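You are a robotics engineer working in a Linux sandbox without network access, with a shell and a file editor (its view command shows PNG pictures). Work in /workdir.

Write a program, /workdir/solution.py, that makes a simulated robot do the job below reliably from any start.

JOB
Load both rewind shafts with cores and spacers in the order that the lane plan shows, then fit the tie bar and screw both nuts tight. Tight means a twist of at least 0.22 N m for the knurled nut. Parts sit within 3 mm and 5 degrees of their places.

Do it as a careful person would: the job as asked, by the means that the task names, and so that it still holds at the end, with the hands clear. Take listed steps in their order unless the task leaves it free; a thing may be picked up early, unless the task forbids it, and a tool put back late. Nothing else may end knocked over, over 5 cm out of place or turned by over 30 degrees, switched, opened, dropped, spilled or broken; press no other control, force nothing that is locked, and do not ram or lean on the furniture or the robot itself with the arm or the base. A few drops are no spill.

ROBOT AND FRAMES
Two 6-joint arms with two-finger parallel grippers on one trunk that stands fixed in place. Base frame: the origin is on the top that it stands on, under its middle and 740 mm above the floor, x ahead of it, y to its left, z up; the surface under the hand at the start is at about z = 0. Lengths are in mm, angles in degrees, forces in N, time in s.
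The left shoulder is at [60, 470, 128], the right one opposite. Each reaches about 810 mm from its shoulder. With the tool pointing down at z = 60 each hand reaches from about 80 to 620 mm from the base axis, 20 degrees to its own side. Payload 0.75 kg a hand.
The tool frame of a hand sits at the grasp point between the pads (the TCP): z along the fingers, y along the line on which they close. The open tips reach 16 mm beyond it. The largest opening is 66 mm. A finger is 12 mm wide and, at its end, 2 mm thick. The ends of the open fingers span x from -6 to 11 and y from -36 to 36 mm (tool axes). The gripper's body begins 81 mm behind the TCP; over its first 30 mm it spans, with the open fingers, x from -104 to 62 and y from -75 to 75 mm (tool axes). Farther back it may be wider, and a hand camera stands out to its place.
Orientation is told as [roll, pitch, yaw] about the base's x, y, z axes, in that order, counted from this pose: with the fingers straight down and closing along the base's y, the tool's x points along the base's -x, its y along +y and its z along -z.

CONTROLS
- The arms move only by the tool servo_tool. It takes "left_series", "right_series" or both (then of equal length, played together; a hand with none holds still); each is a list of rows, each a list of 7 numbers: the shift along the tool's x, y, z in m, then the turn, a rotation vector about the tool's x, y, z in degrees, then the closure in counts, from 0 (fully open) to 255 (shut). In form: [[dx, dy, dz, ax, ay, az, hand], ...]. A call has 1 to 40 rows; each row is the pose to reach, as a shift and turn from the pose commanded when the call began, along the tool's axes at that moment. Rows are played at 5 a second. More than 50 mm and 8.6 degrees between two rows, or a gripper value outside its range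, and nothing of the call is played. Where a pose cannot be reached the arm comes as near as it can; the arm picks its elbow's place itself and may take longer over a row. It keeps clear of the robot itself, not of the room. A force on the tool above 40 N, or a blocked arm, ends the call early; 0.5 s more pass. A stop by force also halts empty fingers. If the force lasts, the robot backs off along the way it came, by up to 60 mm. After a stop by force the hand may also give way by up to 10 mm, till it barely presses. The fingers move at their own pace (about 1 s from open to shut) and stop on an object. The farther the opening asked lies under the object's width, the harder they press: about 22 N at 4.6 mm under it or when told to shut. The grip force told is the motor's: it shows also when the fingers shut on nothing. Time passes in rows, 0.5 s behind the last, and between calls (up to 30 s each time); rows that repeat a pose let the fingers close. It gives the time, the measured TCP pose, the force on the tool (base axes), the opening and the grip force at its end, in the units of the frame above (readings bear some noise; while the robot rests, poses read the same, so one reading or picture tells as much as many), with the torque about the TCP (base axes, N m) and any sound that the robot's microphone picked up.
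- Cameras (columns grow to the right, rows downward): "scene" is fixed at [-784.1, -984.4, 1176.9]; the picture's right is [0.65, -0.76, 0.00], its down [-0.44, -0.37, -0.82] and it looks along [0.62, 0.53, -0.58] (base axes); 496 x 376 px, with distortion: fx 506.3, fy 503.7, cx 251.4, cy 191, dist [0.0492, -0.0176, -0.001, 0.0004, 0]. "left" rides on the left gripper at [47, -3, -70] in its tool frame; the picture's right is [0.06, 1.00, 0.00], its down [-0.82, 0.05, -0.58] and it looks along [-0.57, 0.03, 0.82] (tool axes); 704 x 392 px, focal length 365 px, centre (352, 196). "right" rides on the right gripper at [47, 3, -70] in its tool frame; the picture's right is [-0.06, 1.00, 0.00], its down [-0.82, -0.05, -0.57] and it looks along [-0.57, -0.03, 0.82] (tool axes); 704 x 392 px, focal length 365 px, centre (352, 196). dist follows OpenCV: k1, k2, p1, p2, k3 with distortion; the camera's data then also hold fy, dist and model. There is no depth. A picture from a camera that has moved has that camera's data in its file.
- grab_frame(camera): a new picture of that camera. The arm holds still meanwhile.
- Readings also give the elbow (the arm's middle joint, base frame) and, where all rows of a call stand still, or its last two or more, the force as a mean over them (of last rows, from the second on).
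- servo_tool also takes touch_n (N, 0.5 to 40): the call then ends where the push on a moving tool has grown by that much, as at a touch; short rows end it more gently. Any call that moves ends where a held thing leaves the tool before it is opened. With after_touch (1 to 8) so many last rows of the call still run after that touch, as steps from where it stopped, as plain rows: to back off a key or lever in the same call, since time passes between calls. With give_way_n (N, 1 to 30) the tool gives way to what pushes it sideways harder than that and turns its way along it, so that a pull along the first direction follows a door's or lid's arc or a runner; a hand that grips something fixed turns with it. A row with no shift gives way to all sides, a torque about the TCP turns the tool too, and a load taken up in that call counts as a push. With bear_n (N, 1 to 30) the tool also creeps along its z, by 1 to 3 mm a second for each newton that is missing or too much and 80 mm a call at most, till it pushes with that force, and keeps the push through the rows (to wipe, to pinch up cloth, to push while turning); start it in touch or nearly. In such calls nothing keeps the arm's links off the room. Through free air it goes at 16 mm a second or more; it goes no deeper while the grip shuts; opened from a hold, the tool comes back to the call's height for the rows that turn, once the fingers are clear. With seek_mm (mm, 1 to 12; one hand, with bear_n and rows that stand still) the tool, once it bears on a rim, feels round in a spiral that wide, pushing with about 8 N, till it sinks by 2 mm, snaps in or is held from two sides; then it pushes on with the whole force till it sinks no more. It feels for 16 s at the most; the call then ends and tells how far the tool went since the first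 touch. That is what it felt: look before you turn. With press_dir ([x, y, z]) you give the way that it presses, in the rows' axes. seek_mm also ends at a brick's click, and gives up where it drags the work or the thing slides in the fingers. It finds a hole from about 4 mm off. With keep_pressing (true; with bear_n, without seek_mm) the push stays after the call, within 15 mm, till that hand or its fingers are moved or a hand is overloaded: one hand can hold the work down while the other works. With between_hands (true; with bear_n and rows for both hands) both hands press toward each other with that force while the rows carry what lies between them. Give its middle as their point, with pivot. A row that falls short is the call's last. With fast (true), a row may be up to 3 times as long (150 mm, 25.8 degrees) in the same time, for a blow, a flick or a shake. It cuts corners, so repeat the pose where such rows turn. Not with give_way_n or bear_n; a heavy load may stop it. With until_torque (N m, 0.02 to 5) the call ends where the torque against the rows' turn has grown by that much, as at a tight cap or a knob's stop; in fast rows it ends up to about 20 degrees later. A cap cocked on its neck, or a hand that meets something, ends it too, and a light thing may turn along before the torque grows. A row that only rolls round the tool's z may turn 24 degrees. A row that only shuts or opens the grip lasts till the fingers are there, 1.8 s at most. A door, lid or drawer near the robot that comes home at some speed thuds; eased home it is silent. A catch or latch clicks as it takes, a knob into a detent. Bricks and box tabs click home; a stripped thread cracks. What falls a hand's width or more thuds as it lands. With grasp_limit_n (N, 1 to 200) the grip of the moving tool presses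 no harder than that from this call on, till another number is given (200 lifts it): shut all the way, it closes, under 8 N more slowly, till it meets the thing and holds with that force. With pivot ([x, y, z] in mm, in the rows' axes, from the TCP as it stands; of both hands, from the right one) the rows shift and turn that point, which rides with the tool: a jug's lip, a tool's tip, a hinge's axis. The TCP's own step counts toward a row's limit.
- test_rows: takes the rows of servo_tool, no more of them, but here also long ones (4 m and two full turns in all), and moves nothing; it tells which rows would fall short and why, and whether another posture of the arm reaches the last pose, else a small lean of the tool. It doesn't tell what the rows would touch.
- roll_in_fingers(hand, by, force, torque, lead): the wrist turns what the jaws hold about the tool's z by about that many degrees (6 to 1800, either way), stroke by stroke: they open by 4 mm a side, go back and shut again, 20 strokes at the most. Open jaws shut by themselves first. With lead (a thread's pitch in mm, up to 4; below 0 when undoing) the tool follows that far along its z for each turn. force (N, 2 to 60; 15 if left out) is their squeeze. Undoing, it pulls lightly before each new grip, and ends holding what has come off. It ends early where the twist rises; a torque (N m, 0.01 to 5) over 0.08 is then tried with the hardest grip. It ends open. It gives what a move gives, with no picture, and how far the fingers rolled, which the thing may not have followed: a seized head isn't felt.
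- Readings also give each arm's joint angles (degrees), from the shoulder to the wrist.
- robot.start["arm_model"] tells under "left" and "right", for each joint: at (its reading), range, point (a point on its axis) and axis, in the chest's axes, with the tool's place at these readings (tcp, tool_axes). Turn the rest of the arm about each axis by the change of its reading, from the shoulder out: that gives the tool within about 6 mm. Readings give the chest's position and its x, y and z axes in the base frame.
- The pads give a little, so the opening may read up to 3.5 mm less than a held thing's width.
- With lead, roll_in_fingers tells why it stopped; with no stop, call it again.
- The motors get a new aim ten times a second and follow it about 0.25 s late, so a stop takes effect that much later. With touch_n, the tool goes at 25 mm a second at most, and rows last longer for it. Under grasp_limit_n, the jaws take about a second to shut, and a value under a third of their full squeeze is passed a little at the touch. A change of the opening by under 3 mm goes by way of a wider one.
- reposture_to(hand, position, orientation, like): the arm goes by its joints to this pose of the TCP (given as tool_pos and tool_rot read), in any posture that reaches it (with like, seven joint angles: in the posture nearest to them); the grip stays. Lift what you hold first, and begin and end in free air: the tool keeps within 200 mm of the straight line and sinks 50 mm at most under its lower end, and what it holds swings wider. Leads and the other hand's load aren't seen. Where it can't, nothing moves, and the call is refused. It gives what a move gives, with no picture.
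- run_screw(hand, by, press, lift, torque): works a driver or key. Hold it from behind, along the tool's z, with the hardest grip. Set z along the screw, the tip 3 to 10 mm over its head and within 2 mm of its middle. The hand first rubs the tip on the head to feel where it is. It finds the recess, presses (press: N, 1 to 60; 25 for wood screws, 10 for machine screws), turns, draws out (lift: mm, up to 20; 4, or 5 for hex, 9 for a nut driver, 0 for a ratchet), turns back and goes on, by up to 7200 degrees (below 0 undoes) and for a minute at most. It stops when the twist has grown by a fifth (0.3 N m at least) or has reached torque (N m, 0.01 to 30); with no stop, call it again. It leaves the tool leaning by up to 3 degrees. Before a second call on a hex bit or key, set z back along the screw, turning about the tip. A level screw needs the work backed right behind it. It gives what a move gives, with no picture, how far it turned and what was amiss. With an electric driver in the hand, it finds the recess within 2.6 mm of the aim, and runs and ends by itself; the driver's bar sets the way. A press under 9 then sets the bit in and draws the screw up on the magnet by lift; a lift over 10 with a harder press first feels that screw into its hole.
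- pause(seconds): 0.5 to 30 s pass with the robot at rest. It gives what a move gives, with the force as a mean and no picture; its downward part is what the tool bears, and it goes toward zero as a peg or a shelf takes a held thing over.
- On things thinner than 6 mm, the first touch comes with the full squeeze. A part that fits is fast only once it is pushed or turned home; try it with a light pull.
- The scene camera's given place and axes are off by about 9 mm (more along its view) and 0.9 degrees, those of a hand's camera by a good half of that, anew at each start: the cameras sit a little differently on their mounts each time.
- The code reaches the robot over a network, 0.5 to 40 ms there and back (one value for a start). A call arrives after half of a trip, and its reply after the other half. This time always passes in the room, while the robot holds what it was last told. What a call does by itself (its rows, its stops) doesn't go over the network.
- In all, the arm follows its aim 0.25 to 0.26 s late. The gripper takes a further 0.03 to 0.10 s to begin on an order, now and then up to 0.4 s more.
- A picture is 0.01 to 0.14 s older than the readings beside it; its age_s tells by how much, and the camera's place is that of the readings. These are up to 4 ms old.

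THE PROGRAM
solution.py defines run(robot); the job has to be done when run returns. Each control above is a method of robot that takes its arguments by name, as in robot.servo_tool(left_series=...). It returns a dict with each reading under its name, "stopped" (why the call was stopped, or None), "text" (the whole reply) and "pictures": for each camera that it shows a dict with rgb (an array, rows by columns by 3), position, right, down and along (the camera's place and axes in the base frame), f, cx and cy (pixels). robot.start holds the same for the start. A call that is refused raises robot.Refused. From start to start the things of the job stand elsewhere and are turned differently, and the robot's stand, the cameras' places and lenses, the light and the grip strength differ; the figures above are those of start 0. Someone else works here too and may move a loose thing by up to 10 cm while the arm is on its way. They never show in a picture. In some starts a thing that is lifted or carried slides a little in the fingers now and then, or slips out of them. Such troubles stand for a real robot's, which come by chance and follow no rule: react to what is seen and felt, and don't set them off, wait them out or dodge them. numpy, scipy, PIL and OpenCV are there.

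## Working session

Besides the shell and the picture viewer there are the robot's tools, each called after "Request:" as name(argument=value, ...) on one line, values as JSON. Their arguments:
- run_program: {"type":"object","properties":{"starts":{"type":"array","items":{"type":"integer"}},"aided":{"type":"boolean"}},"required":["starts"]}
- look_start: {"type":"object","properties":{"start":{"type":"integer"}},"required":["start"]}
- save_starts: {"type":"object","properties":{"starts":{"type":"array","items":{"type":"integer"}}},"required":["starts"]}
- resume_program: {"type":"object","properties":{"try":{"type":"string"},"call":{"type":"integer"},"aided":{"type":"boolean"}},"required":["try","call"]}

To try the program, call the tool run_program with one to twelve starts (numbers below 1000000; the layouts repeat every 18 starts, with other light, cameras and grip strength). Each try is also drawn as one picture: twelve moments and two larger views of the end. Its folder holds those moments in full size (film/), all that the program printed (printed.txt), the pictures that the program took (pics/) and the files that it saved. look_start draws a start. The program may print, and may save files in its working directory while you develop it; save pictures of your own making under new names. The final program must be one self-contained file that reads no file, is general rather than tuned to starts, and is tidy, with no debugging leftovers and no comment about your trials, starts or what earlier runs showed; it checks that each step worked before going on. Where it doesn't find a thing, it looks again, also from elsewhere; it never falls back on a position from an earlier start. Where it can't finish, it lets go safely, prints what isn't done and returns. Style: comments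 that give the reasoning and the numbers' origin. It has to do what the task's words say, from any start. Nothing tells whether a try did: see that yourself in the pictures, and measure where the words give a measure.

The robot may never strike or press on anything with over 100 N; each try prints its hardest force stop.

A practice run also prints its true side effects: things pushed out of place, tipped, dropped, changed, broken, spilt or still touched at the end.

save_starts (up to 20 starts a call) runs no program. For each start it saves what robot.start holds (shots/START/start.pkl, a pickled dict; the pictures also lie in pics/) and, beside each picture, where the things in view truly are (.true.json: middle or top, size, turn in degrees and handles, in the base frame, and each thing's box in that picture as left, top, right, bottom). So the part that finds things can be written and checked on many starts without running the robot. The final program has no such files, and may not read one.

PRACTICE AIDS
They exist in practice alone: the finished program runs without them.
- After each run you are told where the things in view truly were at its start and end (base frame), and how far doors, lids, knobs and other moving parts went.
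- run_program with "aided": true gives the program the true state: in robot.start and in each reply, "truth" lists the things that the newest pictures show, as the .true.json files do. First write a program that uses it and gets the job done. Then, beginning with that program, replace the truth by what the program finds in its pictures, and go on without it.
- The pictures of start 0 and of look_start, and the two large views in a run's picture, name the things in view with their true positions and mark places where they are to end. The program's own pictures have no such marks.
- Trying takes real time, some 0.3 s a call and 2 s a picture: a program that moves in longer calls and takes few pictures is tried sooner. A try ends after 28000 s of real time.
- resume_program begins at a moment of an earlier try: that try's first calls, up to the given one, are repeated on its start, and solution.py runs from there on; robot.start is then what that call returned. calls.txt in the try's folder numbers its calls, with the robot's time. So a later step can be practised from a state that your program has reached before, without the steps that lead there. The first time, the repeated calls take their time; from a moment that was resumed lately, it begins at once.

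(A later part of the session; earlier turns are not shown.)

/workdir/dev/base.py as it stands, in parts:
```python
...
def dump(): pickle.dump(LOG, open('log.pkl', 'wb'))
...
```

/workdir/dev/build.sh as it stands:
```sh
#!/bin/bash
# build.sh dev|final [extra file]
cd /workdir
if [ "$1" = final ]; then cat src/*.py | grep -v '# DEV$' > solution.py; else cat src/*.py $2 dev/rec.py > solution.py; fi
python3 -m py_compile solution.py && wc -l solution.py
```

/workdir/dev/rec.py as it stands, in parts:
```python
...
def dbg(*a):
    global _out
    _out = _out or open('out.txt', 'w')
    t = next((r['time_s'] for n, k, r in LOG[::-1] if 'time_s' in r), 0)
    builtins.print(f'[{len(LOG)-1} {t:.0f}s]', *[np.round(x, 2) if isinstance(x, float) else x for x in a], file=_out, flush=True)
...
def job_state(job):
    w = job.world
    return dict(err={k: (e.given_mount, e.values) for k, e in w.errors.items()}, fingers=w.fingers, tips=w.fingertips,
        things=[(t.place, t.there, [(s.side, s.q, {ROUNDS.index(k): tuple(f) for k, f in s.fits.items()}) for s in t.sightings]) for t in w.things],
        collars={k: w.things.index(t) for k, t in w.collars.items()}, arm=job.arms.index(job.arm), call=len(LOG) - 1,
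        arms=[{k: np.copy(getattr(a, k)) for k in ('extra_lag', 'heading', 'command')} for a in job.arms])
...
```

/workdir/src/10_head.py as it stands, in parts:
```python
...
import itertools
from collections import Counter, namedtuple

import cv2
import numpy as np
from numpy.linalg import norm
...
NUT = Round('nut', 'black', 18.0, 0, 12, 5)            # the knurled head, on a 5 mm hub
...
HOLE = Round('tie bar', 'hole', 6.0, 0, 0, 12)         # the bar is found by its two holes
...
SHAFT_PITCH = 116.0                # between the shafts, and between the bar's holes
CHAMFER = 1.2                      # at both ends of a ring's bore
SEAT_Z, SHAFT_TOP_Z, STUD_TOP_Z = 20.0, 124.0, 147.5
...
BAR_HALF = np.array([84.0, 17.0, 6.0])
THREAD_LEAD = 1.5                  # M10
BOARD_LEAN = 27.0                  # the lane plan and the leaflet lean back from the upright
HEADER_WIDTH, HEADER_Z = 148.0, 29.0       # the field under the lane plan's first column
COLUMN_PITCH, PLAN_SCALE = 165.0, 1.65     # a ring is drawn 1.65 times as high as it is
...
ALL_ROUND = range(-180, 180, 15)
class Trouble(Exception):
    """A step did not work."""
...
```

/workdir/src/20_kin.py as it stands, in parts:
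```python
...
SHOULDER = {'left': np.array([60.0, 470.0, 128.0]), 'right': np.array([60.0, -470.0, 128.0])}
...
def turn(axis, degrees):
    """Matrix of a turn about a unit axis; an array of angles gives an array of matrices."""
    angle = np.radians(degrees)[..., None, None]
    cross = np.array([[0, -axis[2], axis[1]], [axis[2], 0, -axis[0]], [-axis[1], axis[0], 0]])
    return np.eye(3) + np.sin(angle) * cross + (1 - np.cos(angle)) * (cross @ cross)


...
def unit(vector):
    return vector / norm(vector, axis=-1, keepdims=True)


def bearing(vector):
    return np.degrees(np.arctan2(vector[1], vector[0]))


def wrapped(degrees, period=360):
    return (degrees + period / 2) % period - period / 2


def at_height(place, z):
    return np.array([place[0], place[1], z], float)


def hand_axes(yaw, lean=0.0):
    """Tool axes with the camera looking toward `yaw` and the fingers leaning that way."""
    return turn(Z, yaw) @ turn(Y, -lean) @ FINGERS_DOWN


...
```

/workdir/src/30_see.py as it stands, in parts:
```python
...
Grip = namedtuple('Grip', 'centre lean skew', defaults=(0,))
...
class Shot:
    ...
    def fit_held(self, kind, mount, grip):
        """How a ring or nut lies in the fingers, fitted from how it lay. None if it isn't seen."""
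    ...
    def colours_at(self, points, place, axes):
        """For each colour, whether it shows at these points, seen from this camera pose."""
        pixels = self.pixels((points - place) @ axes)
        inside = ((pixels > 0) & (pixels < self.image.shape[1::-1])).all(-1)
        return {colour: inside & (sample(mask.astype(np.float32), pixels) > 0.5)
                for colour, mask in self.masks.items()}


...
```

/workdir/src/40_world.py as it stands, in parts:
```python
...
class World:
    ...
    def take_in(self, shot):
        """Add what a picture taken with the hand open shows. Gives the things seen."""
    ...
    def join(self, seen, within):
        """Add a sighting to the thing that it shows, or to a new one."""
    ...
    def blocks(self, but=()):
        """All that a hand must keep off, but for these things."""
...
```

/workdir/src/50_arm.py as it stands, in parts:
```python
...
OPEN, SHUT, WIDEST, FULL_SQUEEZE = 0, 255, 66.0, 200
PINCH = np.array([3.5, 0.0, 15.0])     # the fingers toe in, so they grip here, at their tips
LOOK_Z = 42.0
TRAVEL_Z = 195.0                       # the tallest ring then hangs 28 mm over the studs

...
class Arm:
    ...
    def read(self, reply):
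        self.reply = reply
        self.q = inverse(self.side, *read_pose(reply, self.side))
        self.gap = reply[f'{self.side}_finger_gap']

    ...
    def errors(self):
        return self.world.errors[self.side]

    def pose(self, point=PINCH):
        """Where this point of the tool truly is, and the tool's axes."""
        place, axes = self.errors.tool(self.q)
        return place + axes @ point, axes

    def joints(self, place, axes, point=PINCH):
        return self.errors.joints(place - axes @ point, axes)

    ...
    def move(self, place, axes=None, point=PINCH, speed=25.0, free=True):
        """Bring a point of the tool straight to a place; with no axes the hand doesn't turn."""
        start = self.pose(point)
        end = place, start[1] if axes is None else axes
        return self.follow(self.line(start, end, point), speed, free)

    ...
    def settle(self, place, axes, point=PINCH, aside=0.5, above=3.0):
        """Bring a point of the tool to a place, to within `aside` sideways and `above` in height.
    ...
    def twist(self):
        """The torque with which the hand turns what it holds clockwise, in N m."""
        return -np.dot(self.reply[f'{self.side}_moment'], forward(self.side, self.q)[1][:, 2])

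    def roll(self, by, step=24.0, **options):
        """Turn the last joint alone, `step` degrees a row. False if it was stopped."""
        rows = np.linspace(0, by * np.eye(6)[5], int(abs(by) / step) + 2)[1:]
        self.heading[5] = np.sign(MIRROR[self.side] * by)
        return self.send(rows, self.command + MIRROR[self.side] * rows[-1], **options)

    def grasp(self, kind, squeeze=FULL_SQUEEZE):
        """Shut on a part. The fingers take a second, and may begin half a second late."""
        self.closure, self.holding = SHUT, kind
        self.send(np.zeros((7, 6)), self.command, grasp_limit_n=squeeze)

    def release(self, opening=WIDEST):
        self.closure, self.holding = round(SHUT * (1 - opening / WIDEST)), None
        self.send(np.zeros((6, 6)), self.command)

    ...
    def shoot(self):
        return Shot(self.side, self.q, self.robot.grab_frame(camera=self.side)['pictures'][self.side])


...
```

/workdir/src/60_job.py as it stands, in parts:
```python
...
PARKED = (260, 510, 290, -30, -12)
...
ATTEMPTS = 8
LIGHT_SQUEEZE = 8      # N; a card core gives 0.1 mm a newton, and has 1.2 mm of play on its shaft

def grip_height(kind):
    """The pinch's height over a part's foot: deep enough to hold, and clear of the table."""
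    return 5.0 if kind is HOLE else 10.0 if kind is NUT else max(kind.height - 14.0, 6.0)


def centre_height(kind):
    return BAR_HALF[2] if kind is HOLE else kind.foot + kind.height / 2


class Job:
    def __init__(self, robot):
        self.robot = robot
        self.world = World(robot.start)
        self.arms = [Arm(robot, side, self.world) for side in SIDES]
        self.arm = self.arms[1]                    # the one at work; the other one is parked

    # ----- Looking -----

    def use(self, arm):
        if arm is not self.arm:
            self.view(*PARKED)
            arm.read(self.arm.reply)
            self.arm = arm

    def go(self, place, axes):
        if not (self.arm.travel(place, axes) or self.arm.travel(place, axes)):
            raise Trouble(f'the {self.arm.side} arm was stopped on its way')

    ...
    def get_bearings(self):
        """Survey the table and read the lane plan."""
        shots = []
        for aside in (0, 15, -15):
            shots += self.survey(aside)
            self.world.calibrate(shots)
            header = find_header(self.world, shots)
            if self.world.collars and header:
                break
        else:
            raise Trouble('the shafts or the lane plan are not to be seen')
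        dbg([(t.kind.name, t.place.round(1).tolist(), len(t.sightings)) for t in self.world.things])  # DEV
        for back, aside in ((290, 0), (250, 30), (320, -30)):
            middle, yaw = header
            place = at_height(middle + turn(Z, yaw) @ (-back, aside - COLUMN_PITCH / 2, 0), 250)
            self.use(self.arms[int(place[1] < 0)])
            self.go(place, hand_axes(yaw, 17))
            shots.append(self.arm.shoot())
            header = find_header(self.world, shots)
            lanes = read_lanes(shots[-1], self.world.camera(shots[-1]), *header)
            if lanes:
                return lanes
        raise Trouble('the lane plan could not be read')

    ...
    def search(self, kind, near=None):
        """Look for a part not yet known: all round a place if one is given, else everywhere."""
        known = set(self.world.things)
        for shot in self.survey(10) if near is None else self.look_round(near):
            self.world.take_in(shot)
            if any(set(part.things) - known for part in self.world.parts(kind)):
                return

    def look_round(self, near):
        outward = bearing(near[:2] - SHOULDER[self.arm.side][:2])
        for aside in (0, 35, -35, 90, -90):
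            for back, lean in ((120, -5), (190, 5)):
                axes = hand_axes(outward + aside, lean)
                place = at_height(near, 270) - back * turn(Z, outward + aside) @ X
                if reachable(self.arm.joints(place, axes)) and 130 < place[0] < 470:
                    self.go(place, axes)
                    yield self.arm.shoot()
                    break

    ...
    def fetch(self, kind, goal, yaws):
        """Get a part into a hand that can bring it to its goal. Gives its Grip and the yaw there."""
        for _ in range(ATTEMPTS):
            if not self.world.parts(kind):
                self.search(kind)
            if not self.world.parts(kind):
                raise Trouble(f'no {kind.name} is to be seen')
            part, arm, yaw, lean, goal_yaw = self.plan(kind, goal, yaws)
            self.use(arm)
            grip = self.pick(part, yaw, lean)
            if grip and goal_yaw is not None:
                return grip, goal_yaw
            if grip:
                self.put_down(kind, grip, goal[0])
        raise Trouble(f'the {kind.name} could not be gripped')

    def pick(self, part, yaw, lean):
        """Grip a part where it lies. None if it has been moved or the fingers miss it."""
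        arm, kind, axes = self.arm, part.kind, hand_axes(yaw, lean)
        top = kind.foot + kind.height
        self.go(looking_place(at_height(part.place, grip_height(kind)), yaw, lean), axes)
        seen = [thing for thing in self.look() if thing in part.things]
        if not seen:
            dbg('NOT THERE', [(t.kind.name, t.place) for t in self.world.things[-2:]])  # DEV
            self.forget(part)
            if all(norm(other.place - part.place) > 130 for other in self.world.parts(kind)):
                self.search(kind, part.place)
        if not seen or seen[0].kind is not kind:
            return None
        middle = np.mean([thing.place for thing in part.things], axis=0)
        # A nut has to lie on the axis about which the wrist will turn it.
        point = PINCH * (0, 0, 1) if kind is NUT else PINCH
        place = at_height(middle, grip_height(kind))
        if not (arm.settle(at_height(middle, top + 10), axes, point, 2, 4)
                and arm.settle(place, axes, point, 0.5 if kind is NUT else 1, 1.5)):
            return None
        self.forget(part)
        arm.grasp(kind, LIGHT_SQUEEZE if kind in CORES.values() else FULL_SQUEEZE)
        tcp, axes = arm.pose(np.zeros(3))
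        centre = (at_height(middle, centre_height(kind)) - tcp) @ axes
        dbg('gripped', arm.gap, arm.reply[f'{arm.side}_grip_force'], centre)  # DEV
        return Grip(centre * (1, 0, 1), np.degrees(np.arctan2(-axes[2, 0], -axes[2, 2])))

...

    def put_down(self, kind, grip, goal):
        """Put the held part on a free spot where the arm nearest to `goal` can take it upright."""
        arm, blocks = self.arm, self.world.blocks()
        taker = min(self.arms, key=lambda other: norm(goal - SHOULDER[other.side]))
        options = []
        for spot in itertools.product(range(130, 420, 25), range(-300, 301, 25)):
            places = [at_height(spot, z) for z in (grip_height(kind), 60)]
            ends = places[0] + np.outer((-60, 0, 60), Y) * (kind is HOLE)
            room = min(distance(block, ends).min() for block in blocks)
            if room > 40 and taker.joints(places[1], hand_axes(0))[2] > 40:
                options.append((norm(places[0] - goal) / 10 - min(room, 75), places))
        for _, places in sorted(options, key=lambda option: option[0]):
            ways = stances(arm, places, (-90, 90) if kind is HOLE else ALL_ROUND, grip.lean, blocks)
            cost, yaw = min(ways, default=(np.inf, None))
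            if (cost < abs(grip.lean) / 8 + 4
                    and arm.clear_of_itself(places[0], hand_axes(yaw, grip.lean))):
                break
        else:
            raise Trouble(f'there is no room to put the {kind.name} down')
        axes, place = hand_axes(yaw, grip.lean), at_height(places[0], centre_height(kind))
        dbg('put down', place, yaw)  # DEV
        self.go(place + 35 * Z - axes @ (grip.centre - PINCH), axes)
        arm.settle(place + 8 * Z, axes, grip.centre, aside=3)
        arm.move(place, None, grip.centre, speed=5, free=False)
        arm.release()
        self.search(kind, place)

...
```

```bash
cd /workdir && python3 - <<'E'
p='src/60_job.py'; s=open(p).read()
s=s.replace("5.0 if kind is HOLE else 10.0 if kind is NUT","4.0 if kind is HOLE else 8.0 if kind is NUT")
s=s.replace('''

def grip_height(''','''LOWEST_PINCH = STUD_TOP_Z - 88     # any lower over a shaft, the stud would meet the palm
NUDGES = 1.3 * np.array([(0, 0), (0, 0), (1, 0), (-1, 0), (0, 1), (0, -1), (1, 1), (-1, -1)])
STROKE = 155           # the wrist rolls 175 degrees either way
SNUG, TIGHT = 0.12, 0.36           # N m; the 0.22 asked, and room for 0.05 of friction and noise


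def grip_height(''',1)
s=s.replace('''

class Job:''','''

def foot_point(kind, grip):
    """The middle of a held part's underside, in the tool's frame."""
    return grip.centre - centre_height(kind) * Z @ hand_axes(0, grip.lean)


class Job:''')
s=s.replace('''            grip = self.pick(part, yaw, lean)
            if grip and goal_yaw is not None:
                return grip, goal_yaw
            if grip:
                self.put_down(kind, grip, goal[0])
''','''            try:
                grip = self.pick(part, yaw, lean)
                if grip and goal_yaw is not None:
                    self.go(at_height(goal[0], TRAVEL_Z), hand_axes(goal_yaw, grip.lean))
                    return grip, goal_yaw
                if grip:
                    self.search(kind, self.put_down(grip, goal[0]))
            except Slipped:
                self.search(kind, arm.pose()[0])
''')
s=s.replace('"""Get a part into a hand that can bring it to its goal. Gives its Grip and the yaw there."""','"""Bring a part over its goal, in a hand that can fit it. Gives its Grip and the yaw."""')
s=s.replace('''    def put_down(self, kind, grip, goal):''','''    def put_down(self, grip, goal):''')
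s=s.replace("        arm, blocks = self.arm, self.world.blocks()\n","        arm, kind, blocks = self.arm, self.arm.holding, self.world.blocks()\n")
a=s.index("        axes, place = hand_axes(yaw, grip.lean), at_height(places[0], centre_height(kind))")
s=s[:a]+'''        place = at_height(places[0], 0)
        dbg('put down', place, yaw)  # DEV
        self.go(place + 55 * Z, hand_axes(yaw, grip.lean))
        self.lower(self.line_up(grip, yaw, place + 8 * Z, aside=3), place, 5)
        arm.release()
        return place

    # ----- Handling the held part -----

    def measure(self, grip):
        """How the part lies in the fingers now, given how it lay."""
        arm = self.arm
        shot, (camera, view) = arm.shoot(), arm.errors.mount
        if arm.holding is not HOLE:
            return shot.fit_held(arm.holding, (camera, view), grip) or grip
        axes = hand_axes(-grip.skew, grip.lean).T
        off = shot.fit_bar((grip.centre - camera) @ view, view.T @ axes)
        if off is None:
            return grip
        return Grip(grip.centre + axes @ off[:3], grip.lean + off[3], grip.skew + off[4])

    def line_up(self, grip, yaw, place, aside=0.6):
        """Hold the part level with its foot at a place. It may slide, so look after each move."""
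        arm, kind = self.arm, self.arm.holding
        grip = self.measure(grip)
        for _ in range(3):
            # The wrist will turn a nut, so the hand stays upright. The stud levels the nut.
            axes = hand_axes(yaw - grip.skew, 0 if kind is NUT else grip.lean)
            arm.settle(place, axes, foot_point(kind, grip), aside)
            before, grip = grip, self.measure(grip)
            if norm(np.hstack(grip) - np.hstack(before)) < 1.2:
                break
        return grip

    def lower(self, grip, place, speed):
        """Take the held part's foot to a place. Gives by how much it stays above that."""
        point = foot_point(self.arm.holding, grip)
        self.arm.move(place, None, point, speed, free=False)
        dbg('lowered', place[2], self.arm.pose(point)[0] - place, self.arm.gap, [(t['centre'], t['tilt']) for t in self.arm.reply.get('truth', []) if norm(t['centre'] - self.arm.pose(grip.centre)[0]) < 14])  # DEV
        return self.arm.pose(point)[0][2] - place[2]

    # ----- Rings -----

    def load_ring(self, kind, collar, foot):
        """Put a ring on a shaft, with its foot at the height `foot`."""
        for _ in range(ATTEMPTS):
            with suppress(Slipped):                # it may well have slipped onto its shaft
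                self.slide_on(kind, collar, max(foot + 1.5, LOWEST_PINCH - grip_height(kind)))
            for across in (90, 0, -90, 45):
                high = self.ring_too_high(kind, collar, foot)
                if high is None:
                    break
                if high < 6:
                    return
                self.press_ring(collar, foot + kind.height, across)
            else:
                raise Trouble(f'the {kind.name} sticks on its shaft')
            self.search(kind, collar.place)
        raise Trouble(f'the {kind.name} keeps slipping')

    def slide_on(self, kind, collar, lowest):
        """Guide a ring down a shaft, and let go with its foot at the height `lowest`."""
        goal = [at_height(collar.place, z) for z in (lowest + grip_height(kind), STUD_TOP_Z)]
        grip, yaw = self.fetch(kind, goal, ALL_ROUND)
        # A ring that meets the shaft's taper with its near side tips in the fingers and wedges.
        # Met with its far side, the wrist gives way. So the aim is short of the middle.
        ahead, short = turn(Z, yaw) @ X, 1.5
        for _ in range(4):
            aim = at_height(collar.place, SHAFT_TOP_Z) - short * ahead
            level = self.line_up(grip, yaw, aim + 8 * Z)
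            stuck = self.lower(level, aim - 18 * Z, 3) > 7
            grip = self.measure(level)
            tipped = grip.lean - level.lean
            dbg('TIPPED' if stuck or abs(tipped) >= 5 else 'tipped', tipped)  # DEV
            if not stuck and abs(tipped) < 5:
                self.lower(grip, at_height(collar.place, lowest) - ahead, 8)
                break
            short += np.clip(tipped / 7, -1.5, 1.5)
            self.lower(grip, aim + 12 * Z, 5)
        else:
            raise Trouble(f'the {kind.name} does not go onto its shaft')
        self.arm.release()

    def ring_too_high(self, kind, collar, foot):
        """How far over `foot` the ring's colour begins on the shaft. None if it isn't there."""
        yaw = self.arm.outward(collar.place)
        self.go(at_height(collar.place, TRAVEL_Z) - 90 * turn(Z, yaw) @ X, hand_axes(yaw))
        shot = self.arm.shoot()
        self.world.take_in(shot)
        camera = self.world.camera(shot)
        near_side = at_height(collar.place + kind.outer * unit(camera[0][:2] - collar.place), 0)
        points = near_side + np.outer(np.arange(foot, STUD_TOP_Z), Z)
        shown = shot.colours_at(points[None], *camera)[kind.colour][0]
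        dbg('SEATED', ''.join('.#'[int(v)] for v in shown))  # DEV
        return next((high for high in range(len(shown) - 8) if shown[high:high + 8].all()), None)

    def press_ring(self, collar, top, across):
        """Run the fingertips down beside the shaft. They meet a wedged ring's high side first."""
        arm = self.arm
        axes = hand_axes(arm.outward(collar.place) + across)
        dbg('PRESS', across)  # DEV
        arm.release(2 * SHAFT_RADIUS + 3)
        self.go(at_height(collar.place, TRAVEL_Z), axes)
        arm.settle(at_height(collar.place, STUD_TOP_Z + 5), axes, aside=1)
        arm.move(at_height(collar.place, max(top, LOWEST_PINCH)), speed=4, free=False)
        arm.release()

    # ----- The tie bar -----

    def fit_bar(self):
        for _ in range(ATTEMPTS):
            with suppress(Slipped):
                self.lay_bar()
            if self.bar_seated():
                return
            self.search(HOLE, self.world.plate().place)
        raise Trouble('the tie bar keeps slipping')

    def lay_bar(self):
        plate = self.world.plate()
        goal = [at_height(plate.place, z + grip_height(HOLE)) for z in (SHAFT_TOP_Z, STUD_TOP_Z + 8)]
        grip, yaw = self.fetch(HOLE, goal, (plate.yaw, plate.yaw + 180))
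        for nudge in NUDGES:
            aim = at_height(self.world.plate().place + nudge, STUD_TOP_Z)
            level = self.line_up(grip, yaw, aim + 8 * Z, aside=0.5)
            stuck = self.lower(level, aim - 10 * Z, 3) > 6
            grip = self.measure(level)
            # With one end on top of its stud, the bar tips in the fingers by about 10 degrees.
            if not stuck and abs(grip.lean - level.lean) < 3:
                self.lower(grip, at_height(self.world.plate().place, SHAFT_TOP_Z + 1), 4)
                return self.arm.release()
            dbg('BAR AGAIN')  # DEV
            self.lower(grip, aim + 18 * Z, 5)
        raise Trouble('the tie bar does not go over the studs')

    def bar_seated(self):
        """Whether the hand, where it has let go, sees the bar lie level on the shafts."""
        shot, plate = self.arm.shoot(), self.world.plate()
        camera, view = self.world.camera(shot)
        axes = turn(Z, bearing(view[:, 2]) + wrapped(plate.yaw - bearing(view[:, 2]), 180))
        centre = at_height(plate.place, SHAFT_TOP_Z + BAR_HALF[2])
        off = shot.fit_bar((centre - camera) @ view, view.T @ axes)
        return off is not None and np.abs(off).max() < 4

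    # ----- The nuts -----

    def screw_nut(self, collar):
        for _ in range(ATTEMPTS):
            turned = 0
            with suppress(Slipped):                # it may well have slipped onto its stud
                turned = self.start_nut(collar)
            try:
                self.run_down(collar, turned)
                return self.tighten(collar)
            except Slipped:
                self.search(NUT, collar.place)
        raise Trouble('the nut keeps slipping')

    def start_nut(self, collar):
        """Set a nut on its stud and turn it till it bears a light pull. Gives that turn."""
        goal = [at_height(collar.place, z + grip_height(NUT)) for z in (NUT_SEAT_Z, STUD_TOP_Z + 5)]
        grip, yaw = self.fetch(NUT, goal, ALL_ROUND)
        arm = self.arm
        for nudge in NUDGES:
            aim = at_height(collar.place + nudge, STUD_TOP_Z)
            grip = self.line_up(grip, yaw, aim + 6 * Z, aside=0.5)
            self.lower(grip, aim - 7 * Z, 3)
            before = arm.rolled
            runs_free = arm.roll(STROKE - before, until_torque=SNUG)       # else it is cocked
            if runs_free and self.lower(grip, aim + 6 * Z, 3) < -6:
                self.lower(grip, aim - 3 * Z, 3)
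                return arm.rolled - before
            dbg('NUT AGAIN')  # DEV
            arm.roll(max(before - 90, -STROKE) - arm.rolled)
            self.lower(grip, aim + 10 * Z, 3)
        raise Trouble('the nut does not take on its thread')

    def grip_nut(self, collar, z, squeeze):
        """Wind the wrist back and take a new hold of the nut on this stud, at the height z."""
        arm = self.arm
        arm.release(2 * NUT.outer + 14)
        arm.roll(-STROKE - arm.rolled)
        axes = hand_axes(bearing(-arm.pose()[1][:, 0]))
        arm.settle(at_height(collar.place, z), axes, ON_AXIS, 1, 2)
        arm.grasp(NUT, squeeze)

    def run_down(self, collar, turned):
        """Turn the nut down with a light grip till it is snug. The hand follows the thread."""
        for _ in range(14):
            foot = THREAD_START_Z - turned / 360 * THREAD_LEAD
            self.grip_nut(collar, max(foot, NUT_SEAT_Z + 1) + grip_height(NUT), LIGHT_SQUEEZE)
            before = self.arm.rolled
            runs_free = self.arm.roll(STROKE - before, until_torque=SNUG)
            turned += self.arm.rolled - before
            if not runs_free and THREAD_START_Z - turned / 360 * THREAD_LEAD < NUT_SEAT_Z + 1.5:
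                dbg('snug', turned)  # DEV
                return
        raise Trouble('the nut does not come down on the tie bar')

    def tighten(self, collar):
        """Turn on in small steps, reading the twist. Over 0.6 N m the fingers would slip off."""
        arm = self.arm
        for _ in range(3):
            self.grip_nut(collar, NUT_SEAT_Z + 1 + grip_height(NUT), FULL_SQUEEZE)
            gap, twists = arm.gap, [0]
            while arm.rolled < 0 and arm.gap > gap - 1.5:
                arm.roll(np.clip(50 * (TIGHT - twists[-1]), 1.5, 1.5 * len(twists)), step=4)
                twists.append(arm.twist)
                if min(twists[-2:]) > TIGHT - 0.05 and twists[-1] > TIGHT:
                    dbg('TIGHT', np.array(twists), arm.rolled + STROKE, arm.gap - gap)  # DEV
                    return arm.release()
            dbg('NOT TIGHT', np.array(twists), arm.gap - gap)  # DEV
        raise Trouble('the nut does not get tight')

    def check_nut(self, collar):
        """Try a nut once more: drawing down the bar's other end may have eased it."""
        self.use(self.nearest_arm(collar.place))
        self.go(at_height(collar.place, STUD_TOP_Z + 12), hand_axes(self.arm.outward(collar.place)))
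        self.tighten(collar)

    # ----- The whole job -----

    def steps(self, lanes):
        """The steps in the leaflet's order: the rings level by level, the bar, the nuts."""
        collars, steps = self.world.collars, []
        for level in range(max(map(len, lanes.values()))):
            for shaft, rings in lanes.items():
                if level < len(rings):
                    foot = SEAT_Z + sum(ring.height for ring in rings[:level])
                    steps.append((f'{rings[level].name} on shaft {shaft}',
                                  partial(self.load_ring, rings[level], collars[shaft], foot)))
        steps.append(('tie bar', self.fit_bar))
        steps += [(f'nut {shaft}', partial(self.screw_nut, collars[shaft])) for shaft in 'AB']
        return steps + [('last check of nut A', partial(self.check_nut, collars['A']))]

    def withdraw(self):
        """Take the hand clear."""
        if self.arm.holding:
            self.arm.release()
        self.view(*PARKED)


def run(robot):
    job = Job(robot)
    steps = [('the whole job', None)]
    try:
        steps = job.steps(job.get_bearings())
        while steps:
            dbg('STEP', steps[0][0]); pickle.dump(job_state(job), open(f'state{14 - len(steps)}.pkl', 'wb'))  # DEV
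            steps[0][1]()
            steps.pop(0)
    except (Trouble, robot.Refused) as trouble:
        dbg(traceback.format_exc())  # DEV
        print(f'Stopped: {trouble}. Not done: {", ".join(name for name, _ in steps)}.')
    with suppress(Trouble, robot.Refused):
        job.withdraw()
'''
s=s.replace("        taker = min(self.arms, key=lambda other: norm(goal - SHOULDER[other.side]))\n","        taker = self.nearest_arm(goal)\n")
s=s.replace('''    def go(self''','''    def nearest_arm(self, place):
        return min(self.arms, key=lambda arm: norm(place[:2] - SHOULDER[arm.side][:2]))

    def go(self''')
s=s.replace("self.use(self.arms[int(place[1] < 0)])","self.use(self.nearest_arm(place))")
s=s.replace("outward = bearing(near[:2] - SHOULDER[self.arm.side][:2])","outward = self.arm.outward(near)")
s=s.replace("point = PINCH * (0, 0, 1) if kind is NUT else PINCH","point = ON_AXIS if kind is NUT else PINCH")
open(p,'w').write(s)
p='src/50_arm.py'; s=open(p).read()
s=s.replace("LOOK_Z = 42.0\n","ON_AXIS = PINCH * Z                    # beside it, on the axis about which the wrist rolls\nLOOK_Z = 42.0\n")
s=s.replace('''    def joints(self''','''    def outward(self, place):
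        return bearing(place[:2] - SHOULDER[self.side][:2])

    def joints(self''')
open(p,'w').write(s)
p='src/10_head.py'; s=open(p).read()
s=s.replace("from collections import Counter, namedtuple\n","from collections import Counter, namedtuple\nfrom contextlib import suppress\nfrom functools import partial\n")
s=s.replace("CHAMFER = 1.2 ","SHAFT_RADIUS = 19.0                # it tapers over its top 10 mm\nCHAMFER = 1.2 ")
s=s.replace("THREAD_LEAD = 1.5                  # M10\n","THREAD_LEAD = 1.5                  # M10\nTHREAD_START_Z, NUT_SEAT_Z = 144.5, 136.0  # a nut's foot when set on its stud, and on the bar\n")
open(p,'w').write(s)
E
dev/build.sh dev
```

```text
1467 solution.py
```

Request:
run_program(starts=[2,3,13,15,16,12], aided=true)

```text
start 2: the program ran to its end; ended at 250 s after 129 calls; force stops 3, the hardest at 44 N; side effects: none; picture: runs/016_start2/film.png
truly, at the start (base frame, mm): narrow core middle [90.0, -85.0, 8.0], turned -42.0 degrees; narrow spacer middle [249.0, -170.0, 8.0], turned -165.0 degrees; medium spacer middle [285.0, -388.0, 11.0], turned 67.0 degrees; medium core middle [59.0, 139.0, 11.0], turned 17.0 degrees; narrow core middle [246.0, -33.0, 8.0], turned -164.0 degrees; narrow spacer middle [360.0, -239.0, 8.0], turned -64.0 degrees; wide spacer middle [466.0, -214.0, 15.0], turned 58.0 degrees; wide core middle [231.0, 58.0, 15.0], turned -149.0 degrees; medium core middle [420.0, -391.0, 11.0], turned -73.0 degrees; medium spacer middle [457.0, 324.0, 11.0], turned 112.0 degrees; tie bar middle [492.0, 96.0, 6.0], turned 104.0 degrees; knurled nut middle [301.0, 191.0, 9.0], turned -117.0 degrees; knurled nut middle [531.0, -78.0, 9.0], turned 65.0 degrees; leaflet middle [663.0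, 230.0, 133.0], turned -90.0 degrees
truly, at the end (base frame, mm): narrow core middle [90.0, -85.0, 8.0], turned -42.0 degrees; narrow spacer middle [249.0, -170.0, 8.0], turned -165.0 degrees; medium spacer middle [285.0, -388.0, 11.0], turned 67.0 degrees; medium core middle [59.0, 139.0, 11.0], turned 17.0 degrees; narrow core middle [364.0, 45.0, 120.0], turned -132.0 degrees; narrow spacer middle [360.0, -239.0, 8.0], turned -64.0 degrees; wide spacer middle [466.0, -214.0, 15.0], turned 58.0 degrees; wide core middle [231.0, 58.0, 15.0], turned -149.0 degrees; medium core middle [420.0, -391.0, 11.0], turned -73.0 degrees; tie bar middle [492.0, 96.0, 6.0], turned 104.0 degrees; knurled nut middle [301.0, 191.0, 9.0], turned -117.0 degrees; knurled nut middle [531.0, -78.0, 9.0], turned 65.0 degrees
Stopped: the core 15 mm sticks on its shaft. Not done: core 15 mm on shaft A, spacer 15 mm on shaft B, spacer 22 mm on shaft A, core 22 mm on shaft B, core 15 mm on shaft A, spacer 15 mm on shaft B, spacer 30 mm on shaft A, core 30 mm on shaft B, core 22 mm on shaft A, spacer 22 mm on shaft B, tie bar, nut A, nut B, last check of nut A.

start 3: the program ran to its end; ended at 254 s after 148 calls; force stops 0; side effects: none; picture: runs/016_start3/film.png
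truly, at the start (base frame, mm): narrow core middle [207.0, 48.0, 8.0], turned 141.0 degrees; narrow spacer middle [357.0, -357.0, 8.0], turned -98.0 degrees; medium spacer middle [156.0, -71.0, 11.0], turned 137.0 degrees; medium core middle [85.0, 324.0, 11.0], turned -151.0 degrees; narrow core middle [391.0, 160.0, 8.0], turned 30.0 degrees; narrow spacer middle [508.0, -308.0, 8.0], turned 97.0 degrees; wide spacer middle [408.0, -205.0, 15.0], turned 37.0 degrees; wide core middle [372.0, 274.0, 15.0], turned 59.0 degrees; medium core middle [450.0, -10.0, 11.0], turned -87.0 degrees; medium spacer middle [459.0, 313.0, 11.0], turned 128.0 degrees; tie bar middle [263.0, -250.0, 6.0], turned 161.0 degrees; knurled nut middle [299.0, 286.0, 9.0], turned -128.0 degrees; knurled nut middle [464.0, 58.0, 9.0], turned -105.0 degrees; leaflet middle [632.0, 210.0, 133.0], turned -90.0 degrees
truly, at the end (base frame, mm): narrow core middle [191.0, 131.0, 8.0], turned 140.0 degrees; narrow spacer middle [361.0, -78.0, 119.0], turned -70.0 degrees; medium spacer middle [156.0, -71.0, 11.0], turned 137.0 degrees; medium core middle [85.0, 324.0, 11.0], turned -151.0 degrees; narrow core middle [364.0, 38.0, 28.0], turned 15.0 degrees; narrow spacer middle [508.0, -308.0, 8.0], turned 97.0 degrees; wide spacer middle [408.0, -205.0, 15.0], turned 37.0 degrees; wide core middle [372.0, 274.0, 15.0], turned 59.0 degrees; medium core middle [450.0, -10.0, 11.0], turned -87.0 degrees; medium spacer middle [459.0, 313.0, 11.0], turned 128.0 degrees; tie bar middle [263.0, -250.0, 6.0], turned 161.0 degrees; knurled nut middle [299.0, 286.0, 9.0], turned -128.0 degrees; knurled nut middle [464.0, 58.0, 9.0], turned -105.0 degrees
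Stopped: the spacer 15 mm does not go onto its shaft. Not done: spacer 15 mm on shaft B, spacer 22 mm on shaft A, core 22 mm on shaft B, core 15 mm on shaft A, spacer 15 mm on shaft B, spacer 30 mm on shaft A, core 30 mm on shaft B, core 22 mm on shaft A, spacer 22 mm on shaft B, tie bar, nut A, nut B, last check of nut A.

start 13: the program ran to its end; ended at 253 s after 145 calls; force stops 0; side effects: none; picture: runs/016_start13/film.png
truly, at the start (base frame, mm): narrow core middle [446.0, -36.0, 8.0], turned -126.0 degrees; medium spacer middle [361.0, -370.0, 11.0], turned -123.0 degrees; medium core middle [215.0, 291.0, 11.0], turned -13.0 degrees; narrow core middle [293.0, 278.0, 8.0], turned 105.0 degrees; narrow spacer middle [59.0, -203.0, 8.0], turned -175.0 degrees; wide spacer middle [369.0, -237.0, 15.0], turned 96.0 degrees; wide core middle [434.0, 103.0, 15.0], turned 159.0 degrees; medium core middle [445.0, -190.0, 11.0], turned -31.0 degrees; medium spacer middle [422.0, 262.0, 11.0], turned 161.0 degrees; tie bar middle [137.0, 55.0, 6.0], turned -119.0 degrees; knurled nut middle [355.0, -149.0, 9.0], turned 37.0 degrees; leaflet middle [609.0, 255.0, 133.0], turned -93.0 degrees; lane plan middle [602.0, -186.0, 133.0], turned -90.0 degrees
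truly, at the end (base frame, mm): narrow core middle [446.0, -36.0, 8.0], turned -126.0 degrees; narrow spacer middle [314.0, -28.0, 28.0], turned 126.0 degrees; medium spacer middle [361.0, -370.0, 11.0], turned -123.0 degrees; medium core middle [215.0, 291.0, 11.0], turned -13.0 degrees; narrow core middle [314.0, 88.0, 28.0], turned 90.0 degrees; wide spacer middle [369.0, -237.0, 15.0], turned 96.0 degrees; wide core middle [434.0, 103.0, 15.0], turned 159.0 degrees; medium core middle [445.0, -190.0, 11.0], turned -31.0 degrees; medium spacer middle [314.0, 88.0, 46.0], turned 143.0 degrees; tie bar middle [137.0, 55.0, 6.0], turned -119.0 degrees; knurled nut middle [355.0, -149.0, 9.0], turned 37.0 degrees
Stopped: the spacer 22 mm does not go onto its shaft. Not done: spacer 22 mm on shaft A, core 22 mm on shaft B, core 15 mm on shaft A, spacer 15 mm on shaft B, spacer 30 mm on shaft A, core 30 mm on shaft B, core 22 mm on shaft A, spacer 22 mm on shaft B, tie bar, nut A, nut B, last check of nut A.

start 15: the program ran to its end; ended at 264 s after 155 calls; force stops 0; side effects: none; picture: runs/016_start15/film.png
truly, at the start (base frame, mm): narrow core middle [154.0, 125.0, 8.0], turned 28.0 degrees; narrow spacer middle [153.0, -223.0, 8.0], turned 131.0 degrees; medium spacer middle [447.0, -435.0, 11.0], turned 179.0 degrees; medium core middle [274.0, 106.0, 11.0], turned -21.0 degrees; narrow core middle [309.0, 284.0, 8.0], turned -30.0 degrees; narrow spacer middle [276.0, -484.0, 8.0], turned -47.0 degrees; wide spacer middle [423.0, -314.0, 15.0], turned -34.0 degrees; wide core middle [424.0, -151.0, 15.0], turned 156.0 degrees; medium spacer middle [137.0, 249.0, 11.0], turned -164.0 degrees; tie bar middle [159.0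, -68.0, 6.0], turned -57.0 degrees; knurled nut middle [239.0, 226.0, 9.0], turned -165.0 degrees; knurled nut middle [309.0, -322.0, 9.0], turned -67.0 degrees; lane plan middle [613.0, -297.0, 133.0], turned -90.0 degrees; leaflet middle [576.0, 250.0, 133.0], turned -84.0 degrees
truly, at the end (base frame, mm): narrow core middle [314.0, -12.0, 28.0], turned 28.0 degrees; narrow spacer middle [314.0, -128.0, 28.0], turned 114.0 degrees; medium spacer middle [314.0, -12.0, 46.0], turned -167.0 degrees; medium core middle [274.0, 106.0, 11.0], turned -21.0 degrees; narrow core middle [309.0, 284.0, 8.0], turned -30.0 degrees; narrow spacer middle [276.0, -484.0, 8.0], turned -47.0 degrees; wide spacer middle [423.0, -314.0, 15.0], turned -34.0 degrees; wide core middle [424.0, -151.0, 15.0], turned 156.0 degrees; medium core middle [229.0, -347.0, 11.0], turned 100.0 degrees; medium spacer middle [137.0, 249.0, 11.0], turned -164.0 degrees; tie bar middle [159.0, -68.0, 6.0], turned -57.0 degrees; knurled nut middle [239.0, 226.0, 9.0], turned -165.0 degrees; knurled nut middle [309.0, -322.0, 9.0], turned -67.0 degrees
Stopped: the spacer 22 mm does not go onto its shaft. Not done: spacer 22 mm on shaft A, core 22 mm on shaft B, core 15 mm on shaft A, spacer 15 mm on shaft B, spacer 30 mm on shaft A, core 30 mm on shaft B, core 22 mm on shaft A, spacer 22 mm on shaft B, tie bar, nut A, nut B, last check of nut A.

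start 16: the program ran to its end; ended at 362 s after 199 calls; force stops 0; side effects: none; picture: runs/016_start16/film.png
truly, at the start (base frame, mm): narrow core middle [343.0, 239.0, 8.0], turned -55.0 degrees; narrow spacer middle [321.0, -242.0, 8.0], turned -87.0 degrees; medium spacer middle [387.0, -333.0, 11.0], turned 174.0 degrees; medium core middle [261.0, 153.0, 11.0], turned 2.0 degrees; narrow core middle [513.0, 147.0, 8.0], turned 30.0 degrees; narrow spacer middle [380.0, -414.0, 8.0], turned 41.0 degrees; wide spacer middle [155.0, -343.0, 15.0], turned 69.0 degrees; wide core middle [208.0, 14.0, 15.0], turned 126.0 degrees; medium core middle [488.0, -80.0, 11.0], turned 86.0 degrees; medium spacer middle [418.0, 105.0, 11.0], turned 75.0 degrees; tie bar middle [160.0, -128.0, 6.0], turned -103.0 degrees; knurled nut middle [522.0, 48.0, 9.0], turned -95.0 degrees; knurled nut middle [303.0, -387.0, 9.0], turned 167.0 degrees; lane plan middle [618.0, -347.0, 133.0], turned -91.0 degrees; leaflet middle [669.0, 187.0, 133.0], turned -91.0 degrees
truly, at the end (base frame, mm): narrow core middle [364.0, -12.0, 64.0], turned -71.0 degrees; narrow spacer middle [364.0, -128.0, 65.0], turned -163.0 degrees; medium spacer middle [387.0, -333.0, 11.0], turned 174.0 degrees; medium core middle [261.0, 153.0, 11.0], turned 2.0 degrees; narrow core middle [364.0, -12.0, 27.0], turned -8.0 degrees; narrow spacer middle [364.0, -128.0, 28.0], turned 42.0 degrees; wide spacer middle [155.0, -343.0, 15.0], turned 69.0 degrees; wide core middle [208.0, 14.0, 15.0], turned 126.0 degrees; medium core middle [364.0, -128.0, 46.0], turned 29.0 degrees; medium spacer middle [364.0, -12.0, 46.0], turned 60.0 degrees; tie bar middle [160.0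, -128.0, 6.0], turned -103.0 degrees; knurled nut middle [522.0, 48.0, 9.0], turned -95.0 degrees; knurled nut middle [303.0, -387.0, 9.0], turned 167.0 degrees; lane plan middle [618.0, -347.0, 133.0], turned -91.0 degrees
Stopped: the spacer 15 mm does not go onto its shaft. Not done: spacer 15 mm on shaft B, spacer 30 mm on shaft A, core 30 mm on shaft B, core 22 mm on shaft A, spacer 22 mm on shaft B, tie bar, nut A, nut B, last check of nut A.

start 12: the program ran to its end; ended at 188 s after 110 calls; force stops 0; side effects: none; picture: runs/016_start12/film.png
truly, at the start (base frame, mm): narrow core middle [184.0, -11.0, 8.0], turned 62.0 degrees; narrow spacer middle [213.0, -479.0, 8.0], turned -95.0 degrees; medium spacer middle [124.0, -310.0, 11.0], turned -75.0 degrees; medium core middle [454.0, 272.0, 11.0], turned 171.0 degrees; narrow core middle [378.0, 117.0, 8.0], turned -69.0 degrees; narrow spacer middle [442.0, -301.0, 8.0], turned -161.0 degrees; wide spacer middle [477.0, -149.0, 15.0], turned -109.0 degrees; wide core middle [318.0, 290.0, 15.0], turned 58.0 degrees; medium core middle [268.0, -255.0, 11.0], turned 177.0 degrees; medium spacer middle [495.0, 26.0, 11.0], turned 76.0 degrees; tie bar middle [129.0, -171.0, 6.0], turned -122.0 degrees; knurled nut middle [285.0, 21.0, 9.0], turned 17.0 degrees; knurled nut middle [475.0, -384.0, 9.0], turned 136.0 degrees; leaflet middle [667.0, 76.0, 133.0], turned -90.0 degrees
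truly, at the end (base frame, mm): narrow core middle [364.0, -62.0, 28.0], turned 36.0 degrees; narrow spacer middle [213.0, -479.0, 8.0], turned -95.0 degrees; medium spacer middle [124.0, -310.0, 11.0], turned -75.0 degrees; medium core middle [454.0, 272.0, 11.0], turned 171.0 degrees; narrow core middle [378.0, 117.0, 8.0], turned -69.0 degrees; wide spacer middle [477.0, -149.0, 15.0], turned -109.0 degrees; wide core middle [318.0, 290.0, 15.0], turned 58.0 degrees; medium core middle [268.0, -255.0, 11.0], turned 177.0 degrees; medium spacer middle [495.0, 26.0, 11.0], turned 76.0 degrees; tie bar middle [129.0, -171.0, 6.0], turned -122.0 degrees; knurled nut middle [285.0, 21.0, 9.0], turned 17.0 degrees; knurled nut middle [475.0, -384.0, 9.0], turned 136.0 degrees; lane plan middle [652.0, -432.0, 133.0], turned -90.0 degrees
Stopped: the spacer 15 mm does not go onto its shaft. Not done: spacer 15 mm on shaft B, spacer 22 mm on shaft A, core 22 mm on shaft B, core 15 mm on shaft A, spacer 15 mm on shaft B, spacer 30 mm on shaft A, core 30 mm on shaft B, core 22 mm on shaft A, spacer 22 mm on shaft B, tie bar, nut A, nut B, last check of nut A.
```

```bash
cd /workdir && f(){ grep -vE 'settle|File|^ |Traceback' $1 | tail -n $2 | sed 's/\.0\b//g' | cut -c1-140 | head -n $3; echo; }; f runs/016_start2/out.txt 42 28; f runs/016_start3/out.txt 31 22;  f runs/016_start13/out.txt 30 14; grep -hiE 'tipped' -B2 runs/016_start16/out.txt | grep -v '^--' | sed 's/\.0\b//g' | cut -c1-130 | head -24
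```

```text
[53 92s] B brown 23.03
[53 92s] B yellow 14.55
[53 92s] B brown 30.3
[53 92s] B blue 21.82
[53 92s] STEP core 15 mm on shaft A
[53 92s] plan core 15 mm 5.12 [247.02 -34.33] left -90 0 -60
[64 116s] gripped 44.8 6.5 [ 4.37 -0.8  14.2 ]
[66 119s] held core 15 mm [ 4.37 -0.   14.2  -0.09] [ 4.62  0.09 15.58 -1.39] 674 0.35
[69 123s] held core 15 mm [ 4.62  0.09 15.58 -1.39] [ 4.61  0.09 15.61 -1.66] 662 0.4
[70 126s] lowered 106 [ 0.06 -1.25  7.75] 44.8 [([364, 38, 120], 2)]
[71 126s] held core 15 mm [ 4.61  0.09 15.61 -1.66] [ 5.1   0.11 12.64  7.37] 378 0.99
[71 126s] TIPPED 9.03
[72 128s] lowered 136 [ 0.16 -1.06  2.29] 44.8 [([365, 36, 141], 2)]
[73 128s] held core 15 mm [ 5.1   0.11 12.64  7.37] [ 4.62  0.1  15.61 -1.54] 660 0.4
[76 131s] held core 15 mm [ 4.62  0.1  15.61 -1.54] [ 4.61  0.1  15.6  -1.51] 684 0.44
[77 135s] lowered 106 [ 0.75 -1.29  6.55] 44.8 [([364, 38, 119], 1)]
[78 135s] held core 15 mm [ 4.61  0.1  15.6  -1.51] [ 5.09  0.09 11.89  9.57] 296 0.99
[78 135s] TIPPED 11.08
[79 138s] lowered 136 [ 0.43 -0.43  1.99] 44.8 [([364, 38, 140], 1)]
[80 138s] held core 15 mm [ 5.09  0.09 11.89  9.57] [ 4.62  0.1  15.59 -1.47] 676 0.4
[87 146s] held core 15 mm [ 4.62  0.1  15.59 -1.47] [ 4.61  0.09 15.58 -1.45] 742 0.4
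[88 149s] lowered 106 [ 0.24 -0.17  6.76] 44.8 [([363, 40, 119], 17)]
[89 149s] held core 15 mm [ 4.61  0.09 15.58 -1.45] [  3.32   0.15  15.59 -18.98] 364 0.44
[89 149s] TIPPED -17.53
[90 151s] lowered 136 [-0.27  0.79 -1.45] 44.8 [([360, 44, 141], 17)]
[91 151s] held core 15 mm [  3.32   0.15  15.59 -18.98] [  3.33   0.1   15.6  -18.07] 768 0.37
[93 156s] SLIPPED core 15 mm 39.6 [350.47  57.85 109.99]
[96 160s] SEATED ...................................................................................###########.............................

[108 183s] SEATED ..######################..................................................................................................
[108 183s] STEP spacer 15 mm on shaft B
[108 183s] plan spacer 15 mm 3.74 [ 362.96 -358.93] right 15 0 45
[116 199s] gripped 50.5 28.9 [ 3.81  0.46 12.95]
[118 204s] held spacer 15 mm [ 3.81  0.   12.95 -0.02] [ 4.28 -0.06 11.61  0.52] 710 0.53
[121 207s] held spacer 15 mm [ 4.28 -0.06 11.61  0.52] [ 4.33 -0.05 11.54  0.48] 632 0.49
[122 212s] lowered 106 [-0.12  0.05  0.03] 50.5 [([363, -78, 112], 1)]
[123 212s] held spacer 15 mm [ 4.33 -0.05 11.54  0.48] [ 3.47 -0.01  8.68 15.33] 203 0.98
[123 212s] TIPPED 14.86
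[124 215s] lowered 136 [-0.18 -0.57 -1.53] 50.5 [([364, -78, 138], 0)]
[125 215s] held spacer 15 mm [ 3.47 -0.01  8.68 15.33] [ 4.33 -0.05 11.6   0.21] 649 0.5
[127 216s] held spacer 15 mm [ 4.33 -0.05 11.6   0.21] [ 4.35 -0.06 11.53  0.31] 671 0.51
[128 221s] lowered 106 [ 1.03  0.58 -0.83] 50.5 [([364, -79, 112], 0)]
[129 221s] held spacer 15 mm [ 4.35 -0.06 11.53  0.31] [ 3.43 -0.03  8.55 15.99] 202 1.08
[129 221s] TIPPED 15.68
[130 224s] lowered 136 [ 0.46 -0.24 -1.16] 50.5 [([364, -79, 138], 1)]
[131 224s] held spacer 15 mm [ 3.43 -0.03  8.55 15.99] [ 4.34 -0.05 11.48  0.51] 648 0.5
[137 231s] held spacer 15 mm [ 4.34 -0.05 11.48  0.51] [ 4.34 -0.06 11.55  0.44] 646 0.55
[138 235s] lowered 106 [2.08 1.73 0.85] 50.5 [([364, -79, 113], 1)]
[139 235s] held spacer 15 mm [ 4.34 -0.06 11.55  0.44] [ 3.66  0.05  8.43 15.45] 200 1.05
[139 235s] TIPPED 15.01
[140 239s] lowered 136 [-0.57 -1.   -2.68] 50.5 [([362, -80, 136], 1)]

[103 181s] STEP spacer 22 mm on shaft A
[103 181s] plan spacer 22 mm 3.94 [420.58 270.91] left -45 0 -60
[111 197s] gripped 50.7 32.8 [ 4.56  0.42 12.38]
[113 201s] held spacer 22 mm [ 4.56  0.   12.38  0.29] [ 5.47  0.14 11.08  1.14] 634 0.41
[118 207s] held spacer 22 mm [ 5.47  0.14 11.08  1.14] [ 5.45  0.14 11.12  1.07] 648 0.41
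[119 211s] lowered 106 [ 0.7  -1.01  2.09] 50.7 [([314, 88, 118], 1)]
[120 211s] held spacer 22 mm [ 5.45  0.14 11.12  1.07] [ 5.24  0.56 10.    6.5 ] 374 0.76
[120 211s] TIPPED 5.43
[121 214s] lowered 136 [0.18 0.11 1.83] 50.7 [([314, 88, 146], 1)]
[122 214s] held spacer 22 mm [ 5.24  0.56 10.    6.5 ] [ 5.47  0.14 11.1   1.12] 624 0.43
[128 221s] held spacer 22 mm [ 5.47  0.14 11.1   1.12] [ 5.45  0.14 11.12  1.1 ] 645 0.42
[129 225s] lowered 106 [ 0.78 -1.22  0.81] 50.7 [([314, 88, 116], 2)]
[130 225s] held spacer 22 mm [ 5.45  0.14 11.12  1.1 ] [5.35 0.82 9.   9.39] 365 0.92
[130 225s] TIPPED 8.29

[67 122s] lowered 106 [-0.01 -0.18 -1.17] 46.2 [([364, -12, 111], 1)]
[68 122s] held core 15 mm [ 3.06  0.   10.93 17.12] [ 3.02  0.06 11.26 16.5 ] 314 0.18
[68 122s] tipped -0.62
[85 155s] lowered 106 [ 0.16  0.12 -0.9 ] 50.7 [([364, -128, 110], 1)]
[86 155s] held spacer 15 mm [ 4.45 -0.12 10.99  1.08] [ 4.52 -0.15 11.19 -0.34] 362 0.39
[86 155s] tipped -1.41
[104 191s] lowered 106 [ 0.77 -0.45  0.18] 50.7 [([364, -12, 116], 1)]
[105 191s] held spacer 22 mm [ 3.18  0.08 10.39 16.94] [ 3.53 -0.19  9.06 20.31] 329 0.87
[105 191s] tipped 3.37
[124 232s] lowered 106 [ 0.5   0.31 -0.49] 44.6 [([364, -128, 115], 1)]
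[125 232s] held core 22 mm [ 1.74 -0.31  7.64  0.97] [ 1.48 -0.5   6.64  8.91] 357 1.12
[125 232s] TIPPED 7.94
[131 242s] lowered 106 [1.15 0.74 2.51] 44.6 [([363, -129, 119], 8)]
[132 242s] held core 22 mm [ 1.66 -0.31  7.65  1.42] [ 1.39 -0.58  5.81  5.19] 356 1.01
[132 242s] tipped 3.77
[154 285s] lowered 106 [ 0.58 -0.85 -1.7 ] 45.2 [([364, -12, 111], 2)]
[155 285s] held core 15 mm [ 2.86 -0.02 11.16 16.78] [ 2.81  0.03 11.47 16.24] 296 0.26
[155 285s] tipped -0.55
[173 320s] lowered 106 [0.36 0.59 0.25] 49.6 [([364, -128, 112], 1)]
[174 320s] held spacer 15 mm [ 4.   -0.24 11.08  1.04] [ 3.94 -0.34  6.79 15.81] 199 0.96
[174 320s] TIPPED 14.77
[182 333s] lowered 106 [1.56 1.02 1.26] 49.6 [([364, -128, 113], 1)]
[183 333s] held spacer 15 mm [ 4.01 -0.23 11.1   1.  ] [ 3.93 -0.36  6.9  15.57] 208 0.98
[183 333s] TIPPED 14.57
```

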